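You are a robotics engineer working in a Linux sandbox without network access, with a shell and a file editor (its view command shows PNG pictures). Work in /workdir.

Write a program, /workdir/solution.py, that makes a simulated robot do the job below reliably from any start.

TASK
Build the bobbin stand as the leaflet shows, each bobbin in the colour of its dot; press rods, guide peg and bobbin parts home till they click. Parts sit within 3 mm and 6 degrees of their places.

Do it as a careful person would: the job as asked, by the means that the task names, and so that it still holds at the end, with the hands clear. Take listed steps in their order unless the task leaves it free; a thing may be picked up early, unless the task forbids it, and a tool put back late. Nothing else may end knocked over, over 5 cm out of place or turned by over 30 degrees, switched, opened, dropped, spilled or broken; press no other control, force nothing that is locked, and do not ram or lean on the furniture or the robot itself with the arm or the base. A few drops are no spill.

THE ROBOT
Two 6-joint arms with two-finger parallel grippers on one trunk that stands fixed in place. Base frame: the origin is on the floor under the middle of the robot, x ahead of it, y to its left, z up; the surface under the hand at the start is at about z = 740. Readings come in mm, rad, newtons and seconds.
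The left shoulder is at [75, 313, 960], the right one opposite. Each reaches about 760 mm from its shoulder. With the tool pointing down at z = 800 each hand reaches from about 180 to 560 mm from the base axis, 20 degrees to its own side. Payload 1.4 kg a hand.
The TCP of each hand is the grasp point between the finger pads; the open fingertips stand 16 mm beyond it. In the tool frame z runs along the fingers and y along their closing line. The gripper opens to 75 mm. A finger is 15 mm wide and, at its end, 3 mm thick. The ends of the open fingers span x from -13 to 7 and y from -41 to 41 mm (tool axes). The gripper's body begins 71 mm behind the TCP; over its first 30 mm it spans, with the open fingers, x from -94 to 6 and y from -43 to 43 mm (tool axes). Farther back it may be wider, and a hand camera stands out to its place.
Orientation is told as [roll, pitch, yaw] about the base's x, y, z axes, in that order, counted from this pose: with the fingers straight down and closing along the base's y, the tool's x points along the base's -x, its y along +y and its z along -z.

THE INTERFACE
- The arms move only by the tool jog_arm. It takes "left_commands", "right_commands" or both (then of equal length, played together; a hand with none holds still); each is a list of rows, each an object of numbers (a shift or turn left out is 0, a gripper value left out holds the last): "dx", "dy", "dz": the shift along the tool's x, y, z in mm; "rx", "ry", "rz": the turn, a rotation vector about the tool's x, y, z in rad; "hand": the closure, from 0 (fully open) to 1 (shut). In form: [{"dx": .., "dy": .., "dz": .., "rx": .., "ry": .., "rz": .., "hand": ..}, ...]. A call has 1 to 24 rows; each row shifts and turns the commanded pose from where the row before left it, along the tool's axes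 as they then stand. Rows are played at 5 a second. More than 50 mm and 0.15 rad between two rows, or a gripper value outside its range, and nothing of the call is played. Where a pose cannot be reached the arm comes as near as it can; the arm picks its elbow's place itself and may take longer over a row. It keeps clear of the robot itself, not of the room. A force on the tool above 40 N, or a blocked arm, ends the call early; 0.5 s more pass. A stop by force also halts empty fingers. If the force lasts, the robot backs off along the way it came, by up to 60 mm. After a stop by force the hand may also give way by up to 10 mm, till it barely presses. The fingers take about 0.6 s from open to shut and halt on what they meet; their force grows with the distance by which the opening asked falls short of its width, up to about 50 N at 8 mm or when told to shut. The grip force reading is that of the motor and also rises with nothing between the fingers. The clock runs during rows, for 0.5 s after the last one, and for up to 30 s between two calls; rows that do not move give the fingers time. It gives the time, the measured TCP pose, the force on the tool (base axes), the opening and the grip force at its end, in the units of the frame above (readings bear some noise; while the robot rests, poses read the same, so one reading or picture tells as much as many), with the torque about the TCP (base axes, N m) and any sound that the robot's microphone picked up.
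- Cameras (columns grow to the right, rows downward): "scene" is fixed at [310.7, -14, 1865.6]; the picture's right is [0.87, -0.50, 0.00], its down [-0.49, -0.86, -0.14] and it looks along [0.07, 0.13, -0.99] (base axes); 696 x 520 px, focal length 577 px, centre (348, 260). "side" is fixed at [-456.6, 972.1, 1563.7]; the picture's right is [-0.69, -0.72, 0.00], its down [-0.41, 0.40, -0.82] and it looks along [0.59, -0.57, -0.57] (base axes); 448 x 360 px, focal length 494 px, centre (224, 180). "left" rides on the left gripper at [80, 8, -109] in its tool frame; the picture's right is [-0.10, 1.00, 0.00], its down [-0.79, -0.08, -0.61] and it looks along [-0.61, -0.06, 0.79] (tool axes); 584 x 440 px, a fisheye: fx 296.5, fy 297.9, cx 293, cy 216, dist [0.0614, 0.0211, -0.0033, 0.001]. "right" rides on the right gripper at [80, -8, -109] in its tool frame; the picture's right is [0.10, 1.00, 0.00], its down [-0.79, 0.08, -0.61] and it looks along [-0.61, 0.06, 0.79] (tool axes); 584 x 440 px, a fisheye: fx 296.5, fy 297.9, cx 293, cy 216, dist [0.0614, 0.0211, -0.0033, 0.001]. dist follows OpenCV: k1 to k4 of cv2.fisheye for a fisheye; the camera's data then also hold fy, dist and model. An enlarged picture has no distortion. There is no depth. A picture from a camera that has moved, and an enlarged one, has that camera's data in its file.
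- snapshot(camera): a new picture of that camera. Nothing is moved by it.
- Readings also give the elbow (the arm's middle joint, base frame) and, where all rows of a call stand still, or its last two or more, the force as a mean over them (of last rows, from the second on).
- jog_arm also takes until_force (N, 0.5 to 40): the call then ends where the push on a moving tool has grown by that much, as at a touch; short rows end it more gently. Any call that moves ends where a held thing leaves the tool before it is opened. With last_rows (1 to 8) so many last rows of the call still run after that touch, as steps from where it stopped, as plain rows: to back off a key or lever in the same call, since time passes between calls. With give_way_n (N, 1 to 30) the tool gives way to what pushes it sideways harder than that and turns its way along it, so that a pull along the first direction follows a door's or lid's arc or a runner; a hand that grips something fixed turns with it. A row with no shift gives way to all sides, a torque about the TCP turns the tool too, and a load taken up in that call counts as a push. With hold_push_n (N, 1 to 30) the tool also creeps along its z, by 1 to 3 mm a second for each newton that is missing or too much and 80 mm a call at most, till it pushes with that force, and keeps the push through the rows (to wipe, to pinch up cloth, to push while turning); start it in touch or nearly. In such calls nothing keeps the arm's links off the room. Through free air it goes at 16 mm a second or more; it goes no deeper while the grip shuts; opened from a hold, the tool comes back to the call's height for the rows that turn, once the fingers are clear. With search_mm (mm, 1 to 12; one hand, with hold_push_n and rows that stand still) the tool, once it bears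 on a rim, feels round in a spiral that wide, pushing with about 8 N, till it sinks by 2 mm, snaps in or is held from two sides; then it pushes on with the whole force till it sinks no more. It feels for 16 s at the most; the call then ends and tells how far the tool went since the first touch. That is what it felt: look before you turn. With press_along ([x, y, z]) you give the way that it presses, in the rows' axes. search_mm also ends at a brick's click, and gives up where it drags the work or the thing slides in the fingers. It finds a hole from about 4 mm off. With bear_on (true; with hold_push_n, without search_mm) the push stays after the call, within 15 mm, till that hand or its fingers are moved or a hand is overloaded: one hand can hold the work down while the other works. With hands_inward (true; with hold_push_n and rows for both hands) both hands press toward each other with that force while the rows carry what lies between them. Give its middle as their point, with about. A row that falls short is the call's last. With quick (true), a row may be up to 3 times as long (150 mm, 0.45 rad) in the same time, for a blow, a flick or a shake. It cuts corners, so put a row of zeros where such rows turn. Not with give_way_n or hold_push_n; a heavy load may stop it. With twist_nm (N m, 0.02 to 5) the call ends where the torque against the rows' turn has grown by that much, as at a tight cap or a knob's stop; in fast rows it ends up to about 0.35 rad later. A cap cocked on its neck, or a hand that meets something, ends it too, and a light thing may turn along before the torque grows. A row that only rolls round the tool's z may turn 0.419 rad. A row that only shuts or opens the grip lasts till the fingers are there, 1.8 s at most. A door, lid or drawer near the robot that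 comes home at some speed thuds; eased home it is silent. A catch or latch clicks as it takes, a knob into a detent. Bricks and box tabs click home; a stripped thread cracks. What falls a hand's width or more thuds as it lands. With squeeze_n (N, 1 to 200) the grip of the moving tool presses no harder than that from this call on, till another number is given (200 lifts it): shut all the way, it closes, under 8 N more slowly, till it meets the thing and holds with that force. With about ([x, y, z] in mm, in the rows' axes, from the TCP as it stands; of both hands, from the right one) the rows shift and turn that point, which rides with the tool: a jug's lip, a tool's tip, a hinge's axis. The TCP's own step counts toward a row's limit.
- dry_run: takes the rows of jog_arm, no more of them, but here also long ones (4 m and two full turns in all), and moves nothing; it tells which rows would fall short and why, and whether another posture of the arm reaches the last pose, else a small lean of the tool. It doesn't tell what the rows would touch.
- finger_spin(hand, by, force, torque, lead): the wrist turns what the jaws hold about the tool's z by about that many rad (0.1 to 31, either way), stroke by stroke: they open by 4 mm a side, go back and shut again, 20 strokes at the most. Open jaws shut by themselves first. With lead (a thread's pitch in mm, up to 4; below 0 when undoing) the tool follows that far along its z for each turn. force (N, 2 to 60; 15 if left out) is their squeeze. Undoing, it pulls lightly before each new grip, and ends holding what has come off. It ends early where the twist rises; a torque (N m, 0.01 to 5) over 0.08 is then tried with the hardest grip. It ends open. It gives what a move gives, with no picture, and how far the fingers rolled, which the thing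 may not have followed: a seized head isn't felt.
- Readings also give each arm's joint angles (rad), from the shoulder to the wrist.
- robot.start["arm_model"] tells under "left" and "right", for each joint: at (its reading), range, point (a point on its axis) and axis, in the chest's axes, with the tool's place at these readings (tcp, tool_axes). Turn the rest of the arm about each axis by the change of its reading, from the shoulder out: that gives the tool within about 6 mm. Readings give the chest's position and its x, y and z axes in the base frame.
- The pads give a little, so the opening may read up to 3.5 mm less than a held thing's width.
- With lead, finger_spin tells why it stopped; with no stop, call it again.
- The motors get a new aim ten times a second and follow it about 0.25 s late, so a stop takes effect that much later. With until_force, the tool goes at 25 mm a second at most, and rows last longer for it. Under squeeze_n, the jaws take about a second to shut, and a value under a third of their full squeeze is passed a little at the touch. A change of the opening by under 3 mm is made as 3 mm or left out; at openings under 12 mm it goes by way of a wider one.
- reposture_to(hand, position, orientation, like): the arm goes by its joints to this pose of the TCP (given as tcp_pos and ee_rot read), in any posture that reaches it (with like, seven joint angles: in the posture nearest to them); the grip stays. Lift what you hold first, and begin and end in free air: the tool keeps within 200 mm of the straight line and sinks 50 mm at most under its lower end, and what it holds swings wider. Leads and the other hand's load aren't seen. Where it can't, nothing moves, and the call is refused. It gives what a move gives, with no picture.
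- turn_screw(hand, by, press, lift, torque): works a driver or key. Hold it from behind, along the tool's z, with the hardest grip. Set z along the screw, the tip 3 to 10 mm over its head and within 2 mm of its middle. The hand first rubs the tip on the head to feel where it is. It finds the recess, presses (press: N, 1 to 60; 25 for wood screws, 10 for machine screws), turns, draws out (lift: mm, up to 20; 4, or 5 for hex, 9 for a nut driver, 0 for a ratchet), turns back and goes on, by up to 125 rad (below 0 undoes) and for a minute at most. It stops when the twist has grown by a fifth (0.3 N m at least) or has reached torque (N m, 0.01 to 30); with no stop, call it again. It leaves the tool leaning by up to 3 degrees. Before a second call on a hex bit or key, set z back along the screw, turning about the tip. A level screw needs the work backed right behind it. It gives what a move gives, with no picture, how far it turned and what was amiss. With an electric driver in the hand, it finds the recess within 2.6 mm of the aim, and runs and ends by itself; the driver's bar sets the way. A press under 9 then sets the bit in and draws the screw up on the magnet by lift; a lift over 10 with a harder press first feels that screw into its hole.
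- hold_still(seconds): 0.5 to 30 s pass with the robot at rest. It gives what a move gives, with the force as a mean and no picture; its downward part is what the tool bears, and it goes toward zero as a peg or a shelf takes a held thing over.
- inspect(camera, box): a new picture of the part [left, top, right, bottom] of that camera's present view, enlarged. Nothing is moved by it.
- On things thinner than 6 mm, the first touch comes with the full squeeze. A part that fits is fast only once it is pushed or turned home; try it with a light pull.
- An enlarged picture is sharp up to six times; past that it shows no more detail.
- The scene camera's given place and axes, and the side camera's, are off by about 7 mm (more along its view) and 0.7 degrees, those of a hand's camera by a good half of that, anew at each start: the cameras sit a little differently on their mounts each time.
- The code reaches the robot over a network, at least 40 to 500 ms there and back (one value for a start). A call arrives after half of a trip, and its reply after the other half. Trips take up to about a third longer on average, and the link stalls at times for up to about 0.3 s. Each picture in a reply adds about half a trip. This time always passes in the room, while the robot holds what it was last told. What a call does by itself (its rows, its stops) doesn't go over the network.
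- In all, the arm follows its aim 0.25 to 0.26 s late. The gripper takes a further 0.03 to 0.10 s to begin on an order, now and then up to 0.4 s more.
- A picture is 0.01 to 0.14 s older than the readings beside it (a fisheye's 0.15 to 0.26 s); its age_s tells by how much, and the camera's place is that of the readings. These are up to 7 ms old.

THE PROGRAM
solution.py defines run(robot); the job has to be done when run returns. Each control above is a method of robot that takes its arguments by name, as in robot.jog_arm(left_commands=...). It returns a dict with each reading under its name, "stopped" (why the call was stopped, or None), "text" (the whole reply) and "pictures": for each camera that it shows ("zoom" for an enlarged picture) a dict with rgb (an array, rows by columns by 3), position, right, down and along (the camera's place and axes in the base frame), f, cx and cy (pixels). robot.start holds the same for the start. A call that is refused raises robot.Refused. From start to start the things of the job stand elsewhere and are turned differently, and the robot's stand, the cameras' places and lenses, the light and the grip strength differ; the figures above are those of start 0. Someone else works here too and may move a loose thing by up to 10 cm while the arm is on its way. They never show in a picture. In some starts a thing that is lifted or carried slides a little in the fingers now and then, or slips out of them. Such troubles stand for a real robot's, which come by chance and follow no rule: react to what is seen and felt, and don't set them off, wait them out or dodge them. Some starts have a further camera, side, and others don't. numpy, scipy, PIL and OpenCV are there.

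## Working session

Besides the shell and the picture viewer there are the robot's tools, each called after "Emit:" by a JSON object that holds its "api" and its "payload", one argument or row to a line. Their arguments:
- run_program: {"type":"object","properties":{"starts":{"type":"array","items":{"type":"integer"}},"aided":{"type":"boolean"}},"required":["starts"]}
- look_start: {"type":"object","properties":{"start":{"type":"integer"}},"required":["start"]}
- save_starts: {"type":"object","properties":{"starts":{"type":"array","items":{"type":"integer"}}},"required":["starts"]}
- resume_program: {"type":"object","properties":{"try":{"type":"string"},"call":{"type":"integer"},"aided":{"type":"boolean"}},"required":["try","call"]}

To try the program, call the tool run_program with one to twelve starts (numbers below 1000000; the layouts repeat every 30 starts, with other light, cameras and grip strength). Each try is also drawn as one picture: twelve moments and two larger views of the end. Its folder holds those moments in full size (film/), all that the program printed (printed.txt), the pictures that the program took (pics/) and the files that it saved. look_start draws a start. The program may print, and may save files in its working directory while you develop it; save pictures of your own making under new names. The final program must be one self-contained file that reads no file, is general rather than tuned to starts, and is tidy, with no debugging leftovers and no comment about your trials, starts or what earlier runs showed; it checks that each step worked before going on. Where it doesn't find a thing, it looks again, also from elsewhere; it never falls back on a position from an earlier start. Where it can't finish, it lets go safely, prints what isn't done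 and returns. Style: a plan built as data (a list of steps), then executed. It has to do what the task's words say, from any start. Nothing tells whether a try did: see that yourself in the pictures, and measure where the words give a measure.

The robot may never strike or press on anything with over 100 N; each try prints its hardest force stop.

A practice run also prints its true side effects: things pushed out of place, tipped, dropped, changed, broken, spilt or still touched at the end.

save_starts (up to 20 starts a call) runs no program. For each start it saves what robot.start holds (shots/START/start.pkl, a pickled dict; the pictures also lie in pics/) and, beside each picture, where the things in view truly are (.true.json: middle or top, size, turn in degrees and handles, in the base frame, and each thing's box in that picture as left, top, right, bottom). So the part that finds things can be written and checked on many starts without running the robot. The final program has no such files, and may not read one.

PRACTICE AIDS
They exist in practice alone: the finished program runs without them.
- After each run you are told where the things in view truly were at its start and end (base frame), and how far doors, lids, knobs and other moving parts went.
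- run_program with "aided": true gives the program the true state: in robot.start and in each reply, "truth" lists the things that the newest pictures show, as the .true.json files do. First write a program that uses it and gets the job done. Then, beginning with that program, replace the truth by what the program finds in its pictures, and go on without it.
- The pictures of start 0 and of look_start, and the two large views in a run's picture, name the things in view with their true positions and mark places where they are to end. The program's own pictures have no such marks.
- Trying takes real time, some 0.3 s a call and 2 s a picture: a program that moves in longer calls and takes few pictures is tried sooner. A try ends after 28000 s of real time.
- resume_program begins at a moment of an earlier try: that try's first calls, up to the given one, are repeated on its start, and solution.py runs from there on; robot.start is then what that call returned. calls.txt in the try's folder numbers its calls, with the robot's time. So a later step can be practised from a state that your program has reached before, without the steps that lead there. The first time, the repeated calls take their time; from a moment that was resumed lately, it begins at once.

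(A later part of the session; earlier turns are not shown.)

```bash
cd /workdir && ls -la src dev && wc -l src/*.py
```

```text
dev:
total 1344
drwxr-xr-x 3 agent agent    4096 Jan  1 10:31 .
drwxr-xr-x 8 agent agent    4096 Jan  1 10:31 ..
drwxr-xr-x 2 agent agent    4096 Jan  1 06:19 __pycache__
-rw-r--r-- 1 agent agent    4185 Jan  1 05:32 base.py
-rw-r--r-- 1 agent agent 1158367 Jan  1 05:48 cal.pkl
-rw-r--r-- 1 agent agent    1108 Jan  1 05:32 e1.py
-rw-r--r-- 1 agent agent    1570 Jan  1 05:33 e2.py
-rw-r--r-- 1 agent agent     871 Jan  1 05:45 e3.py
-rw-r--r-- 1 agent agent    1228 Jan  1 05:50 e4.py
-rw-r--r-- 1 agent agent    3810 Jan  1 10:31 lib.py
-rw-r--r-- 1 agent agent    2494 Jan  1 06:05 models.pkl
-rw-r--r-- 1 agent agent     651 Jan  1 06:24 plot.py
-rw-r--r-- 1 agent agent     817 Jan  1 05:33 sheet.py
-rw-r--r-- 1 agent agent     538 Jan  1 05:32 t1.py
-rw-r--r-- 1 agent agent    1091 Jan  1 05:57 t10.py
-rw-r--r-- 1 agent agent    1136 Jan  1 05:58 t11.py
-rw-r--r-- 1 agent agent     959 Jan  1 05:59 t12.py
-rw-r--r-- 1 agent agent    2658 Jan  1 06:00 t13.py
-rw-r--r-- 1 agent agent    1926 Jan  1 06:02 t14.py
-rw-r--r-- 1 agent agent     684 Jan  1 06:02 t15.py
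-rw-r--r-- 1 agent agent    1396 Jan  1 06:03 t16.py
-rw-r--r-- 1 agent agent    2063 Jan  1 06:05 t17.py
-rw-r--r-- 1 agent agent    2012 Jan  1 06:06 t18.py
-rw-r--r-- 1 agent agent    1765 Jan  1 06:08 t19.py
-rw-r--r-- 1 agent agent     669 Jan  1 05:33 t2.py
-rw-r--r-- 1 agent agent     745 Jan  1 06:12 t20.py
-rw-r--r-- 1 agent agent     901 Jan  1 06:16 t21.py
-rw-r--r-- 1 agent agent     472 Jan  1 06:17 t22.py
-rw-r--r-- 1 agent agent     413 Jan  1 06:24 t23.py
-rw-r--r-- 1 agent agent     641 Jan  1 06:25 t24.py
-rw-r--r-- 1 agent agent     702 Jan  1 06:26 t25.py
-rw-r--r-- 1 agent agent     389 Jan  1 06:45 t26.py
-rw-r--r-- 1 agent agent     508 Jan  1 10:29 t27.py
-rw-r--r-- 1 agent agent     229 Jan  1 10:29 t28.py
-rw-r--r-- 1 agent agent     505 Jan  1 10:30 t29.py
-rw-r--r-- 1 agent agent     621 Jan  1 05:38 t3.py
-rw-r--r-- 1 agent agent    2658 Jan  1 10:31 t30.py
-rw-r--r-- 1 agent agent    2352 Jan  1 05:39 t4.py
-rw-r--r-- 1 agent agent    2771 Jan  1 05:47 t5.py
-rw-r--r-- 1 agent agent    1998 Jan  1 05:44 t6.py
-rw-r--r-- 1 agent agent     508 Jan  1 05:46 t7.py
-rw-r--r-- 1 agent agent     729 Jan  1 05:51 t8.py
-rw-r--r-- 1 agent agent     561 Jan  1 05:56 t9.py
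-rw-r--r-- 1 agent agent    1465 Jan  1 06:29 trace.py
-rw-r--r-- 1 agent agent     945 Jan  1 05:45 truth.py
-rw-r--r-- 1 agent agent    4033 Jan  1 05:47 vis.py
-rw-r--r-- 1 agent agent     684 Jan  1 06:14 x1.py
-rw-r--r-- 1 agent agent    1219 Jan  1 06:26 x2.py
-rw-r--r-- 1 agent agent     968 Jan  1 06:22 x3.py
-rw-r--r-- 1 agent agent     852 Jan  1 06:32 x4.py
-rw-r--r-- 1 agent agent    1012 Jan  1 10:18 x5.py
-rw-r--r-- 1 agent agent     769 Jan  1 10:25 x6.py
-rw-r--r-- 1 agent agent    3090 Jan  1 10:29 xt.py

src:
total 96
drwxr-xr-x 2 agent agent 4096 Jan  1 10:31 .
drwxr-xr-x 8 agent agent 4096 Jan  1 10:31 ..
-rw-r--r-- 1 agent agent 5820 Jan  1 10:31 a_geometry.py
-rw-r--r-- 1 agent agent 8124 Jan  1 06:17 b_shapes.py
-rw-r--r-- 1 agent agent 8814 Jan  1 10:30 c_vision.py
-rw-r--r-- 1 agent agent 3350 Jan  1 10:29 d_model.py
-rw-r--r-- 1 agent agent 4184 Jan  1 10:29 e_room.py
-rw-r--r-- 1 agent agent 6895 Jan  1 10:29 f_arm.py
-rw-r--r-- 1 agent agent 6678 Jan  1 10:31 g_find.py
-rw-r--r-- 1 agent agent 7102 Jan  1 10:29 h_plan.py
-rw-r--r-- 1 agent agent 1689 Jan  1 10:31 hh_lies.py
-rw-r--r-- 1 agent agent 9878 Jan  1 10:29 i_bench.py
-rw-r--r-- 1 agent agent 7943 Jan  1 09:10 j_job.py
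  162 src/a_geometry.py
  171 src/b_shapes.py
  162 src/c_vision.py
   69 src/d_model.py
   85 src/e_room.py
  157 src/f_arm.py
  131 src/g_find.py
  135 src/h_plan.py
   22 src/hh_lies.py
  204 src/i_bench.py
  161 src/j_job.py
 1459 total
```

```bash
cd /workdir && cat src/a_geometry.py src/b_shapes.py src/c_vision.py
```

```text
"""Builds the bobbin stand. Lengths are in mm, angles in rad, poses are 4x4 matrices."""
import copy
import functools
import itertools
from collections import namedtuple

import cv2
import numpy as np
from scipy.spatial import ConvexHull
from scipy.spatial.distance import cdist
from scipy.spatial.transform import Rotation

# ------------------------------------------------------------------ geometry

EX, EY, UP = np.eye(3)
TABLE, TRAY, PLANK_TOP = 740.0, 746.0, 770.0
norm = np.linalg.norm


def unit(v):
    v = np.asarray(v, float)
    return v / np.maximum(norm(v, axis=-1, keepdims=True), 1e-12)


def rot(vector):
    return cv2.Rodrigues(np.asarray(vector, float))[0]


def pose(rotation=np.eye(3), position=(0, 0, 0)):
    T = np.eye(4)
    T[:3, :3], T[:3, 3] = rotation, position
    return T


def shift(x, y, z):
    return pose(position=(x, y, z))


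def flat(x, y, z, yaw):
    return pose(rot(UP * yaw), (x, y, z))


def inv(T):
    return pose(T[:3, :3].T, -T[:3, :3].T @ T[:3, 3])


def twist(v):
    return pose(rot(v[3:]), v[:3])


def untwist(T):
    return np.r_[T[:3, 3], Rotation.from_matrix(T[:3, :3]).as_rotvec()]


def apply(T, points):
    return np.asarray(points, float) @ T[:3, :3].T + T[:3, 3]


def orthogonal(matrix):
    u, _, v = np.linalg.svd(matrix)
    return u @ v


def angle(a, b):
    return np.arctan2(norm(np.cross(a, b)), np.dot(a, b))


def swing(a, b):
    """The smallest rotation that takes direction a to direction b."""
    return rot(unit(np.cross(a, b)) * angle(a, b))


def heading(v):
    return np.arctan2(v[1], v[0])


def blend(A, B, part):
    turn = untwist(B @ inv(A))[3:]
    return pose(rot(turn * part) @ A[:3, :3], A[:3, 3] + (B[:3, 3] - A[:3, 3]) * part)


# ---------------------------------------------------------------- kinematics

SIDES = {"left": 1, "right": -1}
LOW = np.array([-2.583, -1.536, 0.035, -1.536, 0.035, -2.059])
HIGH = np.array([3.019, 2.059, 3.054, 1.536, 3.107, 2.059])
UPPER_ARM, FOREARM, KINK, WRIST, HAND, HAND_OFFSET = 264.0, 252.24, 0.24019, 74.0, 166.3, 44.0
STIFFNESS = np.array([80.0, 80, 80, 10, 10, 10])
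FRICTION = np.array([1.8, 5.0, 2.5, 2.0, 2.2, 2.2]) / 1000
FINGERS_DOWN = np.diag([-1.0, 1.0, -1.0])


def column(side):
    return np.array([60.0, 300.0 * side, 960.0])


def chain(side, q):
    """Shoulder, elbow, forearm's end and wrist, the six joint axes, and the tool's pose."""
    out = np.array([np.cos(q[0]), -side * np.sin(q[0]), 0])
    across = np.array([-out[1], out[0], 0])
    pitch = q[1] + q[2] + q[3]
    upper, fore, link, hinge = (np.sin(a) * out + np.cos(a) * UP
                                for a in (q[1], q[1] + q[2] - KINK, pitch, pitch - np.pi / 2))
    points = column(side) + np.cumsum([20 * out, UPPER_ARM * upper, FOREARM * fore, WRIST * link], 0)
    z = np.sin(q[4]) * link - side * np.cos(q[4]) * across
    y = np.sin(q[4]) * across + side * np.cos(q[4]) * link
    c, s = np.cos(q[5]), side * np.sin(q[5])
    x, y = -c * hinge - s * y, c * y - s * hinge
    axes = np.array([-side * UP, across, across, across, side * hinge, -side * z])
    return points, axes, pose(np.array([x, y, z]).T, points[3] + HAND * z + HAND_OFFSET * x)


def forward(side, q):
    return chain(side, q)[2]


def joints(side, T):
    """Joint angles for a tool pose or a stack of them; NaN where the arm is too short."""
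    x, z = T[..., :3, 0], T[..., :3, 2]
    wrist = T[..., :3, 3] - HAND * z - HAND_OFFSET * x - column(side)
    turn = np.arctan2(wrist[..., 1], wrist[..., 0])
    c, s = np.cos(turn), np.sin(turn)
    z_out, z_across = z[..., 0] * c + z[..., 1] * s, z[..., 1] * c - z[..., 0] * s
    x_out, x_across = x[..., 0] * c + x[..., 1] * s, x[..., 1] * c - x[..., 0] * s
    pitch = np.arctan2(z_out, z[..., 2]) % (2 * np.pi)
    level = np.hypot(z_out, z[..., 2])
    roll = np.arctan2(-side * x_across, level * (x_out * np.cos(pitch) - x[..., 2] * np.sin(pitch)))
    r = np.hypot(wrist[..., 0], wrist[..., 1]) - 20 - WRIST * np.sin(pitch)
    h = wrist[..., 2] - WRIST * np.cos(pitch)
    cosine = (r * r + h * h - UPPER_ARM ** 2 - FOREARM ** 2) / (2 * UPPER_ARM * FOREARM)
    bend = np.arccos(np.where(np.abs(cosine) < 1, cosine, np.nan))
    lift = np.arctan2(r, h) - np.arctan2(FOREARM * np.sin(bend), UPPER_ARM + FOREARM * np.cos(bend))
    return np.stack([-side * turn, lift, bend + KINK, pitch - lift - bend - KINK,
                     np.arctan2(level, -side * z_across), roll], -1)


def leeway(q):
    """How far (rad) a posture is from the joints' ends and from the stretched elbow."""
    room = np.minimum(np.minimum(q - LOW, HIGH - q).min(-1), q[..., 2] - KINK - 0.2)
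    return np.nan_to_num(room, nan=-1.0)


def weight_torques(side, q):
    """The torque (N m) that the links' weight puts on each joint."""
    (shoulder, elbow, fore, wrist), axes, T = chain(side, q)
    centres = np.array([(shoulder + elbow) / 2, (elbow + fore) / 2, (fore + wrist) / 2,
                        wrist + 20 * T[:3, 2], wrist + 70 * T[:3, 2] + 8 * T[:3, 0]])
    masses = np.triu(np.tile([1.3, 1.0, 0.45, 0.4, 0.7], (5, 1)))
    levers = masses @ centres - masses.sum(1)[:, None] * [shoulder, elbow, fore, wrist, wrist]
    return np.r_[0, 0.00981 * (levers[:, 0] * axes[1:, 1] - levers[:, 1] * axes[1:, 0])]


def strain(side, q, point, force):
    """How far the soft joints must be aimed beyond q for a point of the tool to exert a force (N)."""
    (shoulder, elbow, fore, wrist), axes, T = chain(side, q)
    pivots = np.array([column(side), shoulder, elbow, fore, wrist, wrist])
    return (axes * np.cross(apply(T, point) - pivots, force)).sum(1) / 1000 / STIFFNESS


def tool_pose(position, yaw, tilt):
    """Fingers down, leaning by tilt toward the heading yaw; the camera rides behind them."""
    return pose(rot(UP * yaw) @ rot(-EY * tilt) @ FINGERS_DOWN, position)


# -------------------------------------------------------------------- shapes

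class Shape:
    """A solid made of convex pieces, with the edges that a camera can see of it."""

    def __init__(self):
        self.pieces, self.rings, self.lines, self.flanks = [], [], [], []

    def hull(self, corners):
        corners = np.asarray(corners, float)
        bounds = np.r_[np.c_[np.eye(3), -corners.max(0)], np.c_[-np.eye(3), corners.min(0)]]
        self.pieces.append((np.unique(np.r_[ConvexHull(corners).equations, bounds].round(6), axis=0), corners))
        return self

    def box(self, low, high, edges=True):
        corners = np.array(list(itertools.product(*zip(low, high))), float)
        if edges:
            self.lines += [(a, b) for a, b in itertools.combinations(corners, 2) if (a != b).sum() == 1]
        return self.hull(corners)

    def frame(self, x, y, z):
        corners = np.array([(-x, -y, z), (x, -y, z), (x, y, z), (-x, y, z)], float)
        self.lines += list(zip(corners, np.roll(corners, 1, 0)))
        return self

    def turned(self, *profile):
        """Adds a convex piece of revolution about z, given by (radius, height) from below."""
        self.flanks += list(zip(profile, profile[1:]))
        return self.hull(np.vstack([circle((0, 0, z), r, 20)[0] for r, z in profile]))

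    def circles(self, *rings, at=(0, 0)):
        self.rings += [(np.array([*at, z], float), r) for r, z in rings]
        return self

    def edges(self, eye, step):
        """Points and tangents along all edges and along the outline as seen from eye."""
        found = [circle(c, r, max(12, int(2 * np.pi * r / step))) for c, r in self.rings]
        lines = list(self.lines)
        for (r0, z0), (r1, z1) in self.flanks:
            cosine = (r0 + (r1 - r0) / (z1 - z0) * (eye[2] - z0)) / max(norm(eye[:2]), 1e-6)
            if abs(cosine) < 1 and z1 - z0 > 1.5:
                for a in heading(eye) + np.arccos(cosine) * np.array([-1, 1]):
                    lines.append([np.array([r * np.cos(a), r * np.sin(a), z]) for r, z in ((r0, z0), (r1, z1))])
        for a, b in lines:
            n = max(2, int(norm(b - a) / step))
            found.append((a + np.outer((np.arange(n) + 0.5) / n, b - a), np.tile(unit(b - a), (n, 1))))
        return tuple(np.vstack(part) for part in zip(*found))

    def hides(self, eye, points, grow=0.0):
        """Which of the points lie behind the solid as seen from eye."""
        hidden = np.zeros(len(points), bool)
        rays = points - eye
        for planes, _ in self.pieces:
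            outside, slope = planes[:, :3] @ eye + planes[:, 3] - grow, rays @ planes[:, :3].T
            meet = -outside / np.where(np.abs(slope) < 1e-9, 1e-9, slope)
            enter = np.where(slope < 0, meet, 0).max(1)
            hidden |= enter < np.minimum(np.where(slope < 0, 1, meet).min(1), 1)
        return hidden

    def gap(self, points, enough):
        """A lower bound of the distance to the nearest of the points, or enough if that is less."""
        for planes, corners in self.pieces:
            near = points[((points > corners.min(0) - enough) & (points < corners.max(0) + enough)).all(1)]
            if len(near):
                enough = min(enough, (near @ planes[:, :3].T + planes[:, 3]).max(1).min())
        return enough

    def corners(self):
        return np.vstack([corners for _, corners in self.pieces])

    def skin(self):
        """Points all over the surface, a few millimetres apart."""
        step = np.clip(np.ptp(self.corners, axis=0).max() / 50, 4, 7)
        points = []
        for _, corners in self.pieces:
            for face in corners[ConvexHull(corners).simplices]:
                n = int(norm(face - np.roll(face, 1, 0), axis=1).max() / (0.6 * step)) + 1
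                shares = np.array([(i, j, n - i - j) for i in range(n + 1) for j in range(n + 1 - i)]) / n
                points.append(shares @ face)
        points = np.vstack(points)
        return points[np.unique(np.floor(points / step + 0.5), axis=0, return_index=True)[1]]


def circle(centre, radius, n):
    a = np.arange(n) * 2 * np.pi / n
    out = np.c_[np.cos(a), np.sin(a), 0 * a]
    return centre + radius * out, np.cross(UP, out)


ROD_HOLES = [np.array([x, 16.0, 0]) for x in (-88, 0, 88)]
DOTS = [np.array([x, -40.0, 0.5]) for x in (-88, 0, 88)]
PEG_HOLE = np.array([44.0, -40.0, 0])


def plank_shape():
    shape = Shape().box((-135, -60, -30), (135, 60, 0), edges=False).frame(135, 60, 0)
    shape.circles((5.1, 0), at=PEG_HOLE[:2])
    for hole, dot in zip(ROD_HOLES, DOTS):
        shape.circles((4.6, 0), at=hole[:2]).circles((9, dot[2]), at=dot[:2])
    return shape


def disc(shape):
    return shape.turned((29, 10), (30, 11), (30, 17), (29, 18)).circles((30, 11), (30, 17), (29, 18))


def tray_shape():
    shape = Shape()
    for s in (1, -1):
        shape.box(*np.sort([(s * 125, -170, 0), (s * 130, 170, 12)], 0), edges=False)
        shape.box(*np.sort([(-130, s * 165, 0), (130, s * 170, 12)], 0), edges=False)
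    return shape.frame(130, 170, 12).frame(125, 165, 12)


def finger_pieces(shape, sign=1, half=0.0):
    """Adds one finger, its outline given as x, z and the y of its inner and outer faces."""
    tip, neck = [(7, 16, 0, 3), (-4, 16, 0, 3)], [(7, -10, 0.5, 7.3), (-29, -10, 1, 7.3)]
    waist = [(7, -36, 1, 18), (-56, -36, 2, 14)]
    heel = [(7, -50, 1.5, 24), (-94, -52, 2, 22), (7, -64, 2, 24), (-94, -64, 2, 24)]
    for outline in (tip + neck, neck + waist, waist + heel):
        shape.hull([(x, sign * (half + y), z) for x, z, *faces in outline for y in faces])
    return shape


def hand_body():
    return Shape().box((-94, -48, -98), (8, 48, -64), edges=False).box((-88, -31, -195), (-13, 31, -98), edges=False)


def palm_shape():
    """The gripper's body and motor, and the camera on its stalk."""
    cube = np.array(list(itertools.product((-13, 13), (-21, 21), (-13, 13))))
    return hand_body().box((-14, -12, -125), (75, 12, -113)).hull(cube @ rot(EY * 0.657) + (86, 0, -122))


@functools.lru_cache(None)
def gripper_shape(width):
    """What a gripper at an opening hides from a camera."""
    return finger_pieces(finger_pieces(hand_body(), 1, width / 2), -1, width / 2)


def finger_outline(width):
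    """The edges of the fingers that stand against the background in their own camera's picture."""
    shape = Shape()
    lines = [((-6, -0.15, 14), (-37.9, 1.56, -20)), ((7, 3.3, 14), (7, 7.04, -7)), ((7, 8.38, -13), (7, 21.84, -45)),
             ((6.3, 0.3, 16), (6.3, 2.3, 16)), ((5, 0.23, 16), (-3, 0.23, 16))]
    shape.lines = [(np.array(line) + (0, width / 2, 0)) * (1, sign, 1) for line in lines for sign in (1, -1)]
    return shape


FINGER, PALM = finger_pieces(Shape()), palm_shape()
PLANK = plank_shape()
DISC_TRAY = tray_shape()
CORE_TRAY = tray_shape().box((-92, 106, 6), (92, 134, 30))
RACK_HOLES = [np.array([x, 120.0, 6]) for x in (-80, -30, 20, 80)]
STAND = Shape().box((20, -435, 800), (165, 435, 897)).box((-90, -45, 897), (10, 45, 1300))
STAND.box((15, 255, 897), (110, 345, 1000)).box((15, -345, 897), (110, -255, 1000))
LEAFLET = Shape().hull([(x, y, z) for x, z in ((0, 0), (150, 260), (200, 0)) for y in (-210, 210)])
RAIL = Shape().box((-105, -11, 0), (105, 11, 20))
ROD = Shape().turned((3, 0), (4, 1), (4, 147), (3, 148)).circles((3, 0), (3, 148))
PEG = (Shape().turned((3.8, 0), (4.5, 0.7), (4.5, 12)).turned((9, 12), (9, 26), (5.8, 38))
       .turned((5.8, 38), (9, 50.5), (8.7, 57.3), (5, 60)).circles((4.5, 0.7), (9, 12), (5, 60)))
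WHORL = (disc(Shape()).turned((20, 0), (20, 4), (17, 10)).turned((7.8, 18), (7.8, 26.8), (6.6, 28))
         .circles((20, 0), (7.8, 18), (7.8, 26.8), (5, 28)))
END = (disc(Shape()).turned((6.6, 0), (7.8, 1.2), (7.8, 10)).turned((12.2, 18), (12.2, 29), (11.2, 30))
       .circles((6.6, 0), (12.2, 18), (12.2, 29), (5.4, 30)))
CORE = (Shape().turned((11.5, 0), (12, 0.5), (12, 69.5), (11.5, 70)).turned((15.9, 8), (16.55, 8.7), (16.55, 61.3), (15.9, 62))
        .circles((12, 0.5), (8.6, 0), (15.9, 8), (15.9, 62), (12, 69.5), (8.6, 70)))


# -------------------------------------------------------------------- vision

class View:
    """A picture with its lens, the pose of its camera, and the hands that may hide things in it."""

    def __init__(self, picture, camera=None, hands=()):
        self.hands = hands
        self.rgb = picture["rgb"].astype(np.float32)
        self.light = (self.rgb / 255) ** 2.2
        self.size = np.array(self.rgb.shape[1::-1])
        told = pose(orthogonal(np.array([picture[k] for k in ("right", "down", "along")]).T), picture["position"])
        self.camera = told if camera is None else camera
        self.fisheye = picture.get("dist")
        self.focal = np.array([picture["f"], picture.get("fy", picture["f"])])
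        self.centre = np.array([picture["cx"], picture["cy"]]) - (0.5 if self.fisheye is None else 0.7)

    def project(self, points, camera=None):
        X = apply(inv(self.camera if camera is None else camera), points)
        if self.fisheye is None:
            return self.centre + self.focal * X[..., :2] / np.maximum(X[..., 2:], 1e-3)
        r = np.maximum(norm(X[..., :2], axis=-1, keepdims=True), 1e-9)
        off = np.arctan2(r, X[..., 2:])
        return self.centre + self.focal * X[..., :2] * off * np.polyval([*self.fisheye[::-1], 1], off ** 2) / r

    def shows(self, pixels, border=3):
        return ((pixels > border) & (pixels < self.size - 1 - border)).all(-1)

    def sample(self, image, pixels):
        grid = np.asarray(pixels, np.float32).reshape(-1, 2)
        rows = np.resize(grid, (len(grid) // 1024 + 1, 1024, 2))
        values = cv2.remap(image, rows, None, cv2.INTER_LINEAR, borderMode=cv2.BORDER_REPLICATE)
        return values.reshape((-1,) + image.shape[2:])[:len(grid)].reshape(pixels.shape[:-1] + image.shape[2:])

    def contrast(self, pixels, normals, reach):
        """The strength of edges along each normal, in half pixels from -reach to reach."""
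        along = np.arange(-reach - 0.75, reach + 1, 0.5)
        line = pixels[:, None] + along[:, None] * normals[:, None]
        tangents = (normals[:, ::-1] * [1, -1])[:, None]
        light = sum(self.sample(self.light, line + k * tangents) for k in (-2, -1, 0, 1, 2)) / 5
        level = cv2.blur(light.max(-1), (12, 1))[:, 1:-2]
        return norm(light[:, 3:] - light[:, :-3], axis=-1) * 77 / (level + 0.01) ** 0.545


class Body:
    """A shape at a pose. spread is how far it may be off, as a covariance about pivot."""

    def __init__(self, shape, at, spread=None, pivot=(0, 0, 0)):
        self.shape, self.pose, self.spread, self.pivot = shape, at, spread, np.asarray(pivot, float)
        self.match = self.seen = 0.0

    def hides(self, eye, points, grow):
        back = inv(self.pose)
        return self.shape.hides(apply(back, eye), apply(back, points), grow)


def spread(mm, degrees, axes=np.eye(3)):
    both = np.kron(np.eye(2), axes)
    return both @ np.diag(np.r_[np.ones(3) * mm, np.radians(np.ones(3) * degrees)] ** 2) @ both.T


def visible_edges(view, body, others):
    """The body's edge points in sight: places, pixels, normals, and normal pixels per mm."""
    eye = view.camera[:3, 3]
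    local_eye = apply(inv(body.pose), eye)
    step = np.clip(7 * norm(local_eye) / view.focal[0], 1.2, 6)
    points, tangents = body.shape.edges(local_eye, step)
    keep = ~body.shape.hides(local_eye, points, -0.15)
    points, tangents = apply(body.pose, points[keep]), tangents[keep] @ body.pose[:3, :3].T
    keep = view.shows(view.project(points)) & (norm(np.cross(tangents, unit(points - eye)), axis=1) > 0.15)
    for other in (*view.hands, *others):
        if other is not body and keep.any():
            keep[keep] = ~other.hides(eye, points[keep], 0.3)
    points, tangents = points[keep], tangents[keep]
    pixels = view.project(points)
    slopes = np.stack([view.project(points + 0.01 * e) - pixels for e in np.eye(3)], -1) / 0.01
    normals = unit(np.einsum("nij,nj->ni", slopes, tangents))[:, ::-1] * [1, -1]
    return points, pixels, normals, np.einsum("ni,nij->nj", normals, slopes)


def edge_peaks(strength):
    """Sub-pixel places of the peaks in each row of strength, and their weights (0 elsewhere)."""
    a, b, c = strength[:, :-2], strength[:, 1:-1], strength[:, 2:]
    places = (np.arange(b.shape[1]) - (b.shape[1] - 1) / 2) / 2
    places = places + 0.25 * np.clip((a - c) / np.minimum(a - 2 * b + c, -1e-6), -1, 1)
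    nearby = cv2.dilate(b, np.ones((1, 17)))
    return places, ((b >= a) & (b > c)) * b ** 2 / (b ** 2 + 7.0 ** 2) * np.sqrt(b / (nearby + 1e-6))


def best_guess(slopes, weights, mean, covariance, rng):
    """A random search, narrowing step by step, for the shift that lays most points on edges."""
    prior, middle, rows = np.linalg.inv(covariance), (weights.shape[1] - 1) / 2, np.arange(len(slopes))
    centres, scatter = mean[None], covariance
    for _ in range(7):
        width = np.clip(0.5 * np.sqrt(np.median(np.einsum("ni,ij,nj->n", slopes, scatter, slopes))), 1, 12)
        kernel = np.exp(-0.5 * (np.arange(-int(2 * width), int(2 * width) + 1) / width) ** 2)
        padded = np.pad(weights, ((0, 0), (len(kernel) // 2,) * 2))
        score = np.max([k * padded[:, i:i + weights.shape[1]] for i, k in enumerate(kernel)], 0)
        tries = rng.multivariate_normal(0 * mean, scatter, 1200) + centres[rng.integers(len(centres), size=1200)]
        index = np.clip(np.rint(2 * tries @ slopes.T + middle).astype(int), 0, weights.shape[1] - 1)
        merit = score[rows, index].sum(1) - 0.7 * np.einsum("ni,ij,nj->n", tries - mean, prior, tries - mean)
        centres = tries[np.argsort(-merit)[:40]]
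        scatter = 0.15 * np.cov(centres.T) + 0.15 * scatter
    return centres[0]


def align(views, bodies, loose=(), reaches=(12, 4, 2, 2), search=False):
    """Moves the bodies that have a spread until their edges lie on those in the pictures.

    Bodies without a spread only hide things. loose lists (views, spread) of cameras that may
    move too. Sets each body's match (the share of its edges found) and its covariance.
    """
    free = [b for b in bodies if b.spread is not None]
    spreads = [b.spread for b in free] + [s for _, s in loose]
    n = 6 * len(spreads)
    covariance, total = np.zeros((n, n)), np.zeros(n)
    for i, s in enumerate(spreads):
        covariance[6 * i:6 * i + 6, 6 * i:6 * i + 6] = s
    prior = np.linalg.inv(covariance)
    for stage, reach in enumerate(reaches):
        pivots = [apply(b.pose, b.pivot) for b in free] + [group[0].camera[:3, 3] for group, _ in loose]
        slopes, strength, owner = [], [], []
        for view, (i, body) in itertools.product(views, enumerate(free)):
            points, pixels, normals, gain = visible_edges(view, body, bodies)
            if len(points):
                block = np.zeros((len(points), n))
                movers = [(i, 1)] + [(len(free) + k, -1) for k, (group, _) in enumerate(loose) if view in group]
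                for k, sign in movers:
                    block[:, 6 * k:6 * k + 6] = sign * np.c_[gain, np.cross(points - pivots[k], gain)]
                slopes.append(block)
                strength.append(view.contrast(pixels, normals, reach))
                owner += [i] * len(points)
        if len(owner) < 12:
            for body in free:
                body.match = body.seen = 0.0
            return
        slopes, owner = np.vstack(slopes), np.array(owner)
        places, weights = edge_peaks(np.vstack(strength))
        x, rows, widths = np.zeros(n), np.arange(len(owner)), np.geomspace(reach / 1.5, max(reach / 8, 0.4), 6)
        if search and stage == 0:
            thin = slice(None, None, len(owner) // 400 + 1)
            x = best_guess(slopes[thin], weights[thin], -total, covariance, np.random.default_rng(0))
            widths = (2, 1.5, 1)
        for width in widths:
            like = weights / (1 + ((places - (slopes @ x)[:, None]) / width) ** 2) ** 2
            pick = like.argmax(1)
            w = 0.3 * like[rows, pick] / width ** 2
            information = slopes.T @ (slopes * w[:, None]) + prior
            x = np.linalg.solve(information, slopes.T @ (w * places[rows, pick]) - prior @ total)
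        total += x
        moves = [shift(*p) @ twist(v) @ shift(*-p) for p, v in zip(pivots, x.reshape(-1, 6))]
        for body, move in zip(free, moves):
            body.pose = move @ body.pose
        for (group, _), move in zip(loose, moves[len(free):]):
            for view in group:
                view.camera = move @ view.camera
    hit = (np.abs(places[rows, pick] - slopes @ x) < 1.0) & (weights[rows, pick] > 0.3)
    for i, body in enumerate(free):
        body.seen = (owner == i).sum()
        body.match = hit[owner == i].sum() / max(body.seen, 1)
        body.covariance = np.linalg.inv(information)[6 * i:6 * i + 6, 6 * i:6 * i + 6]
```

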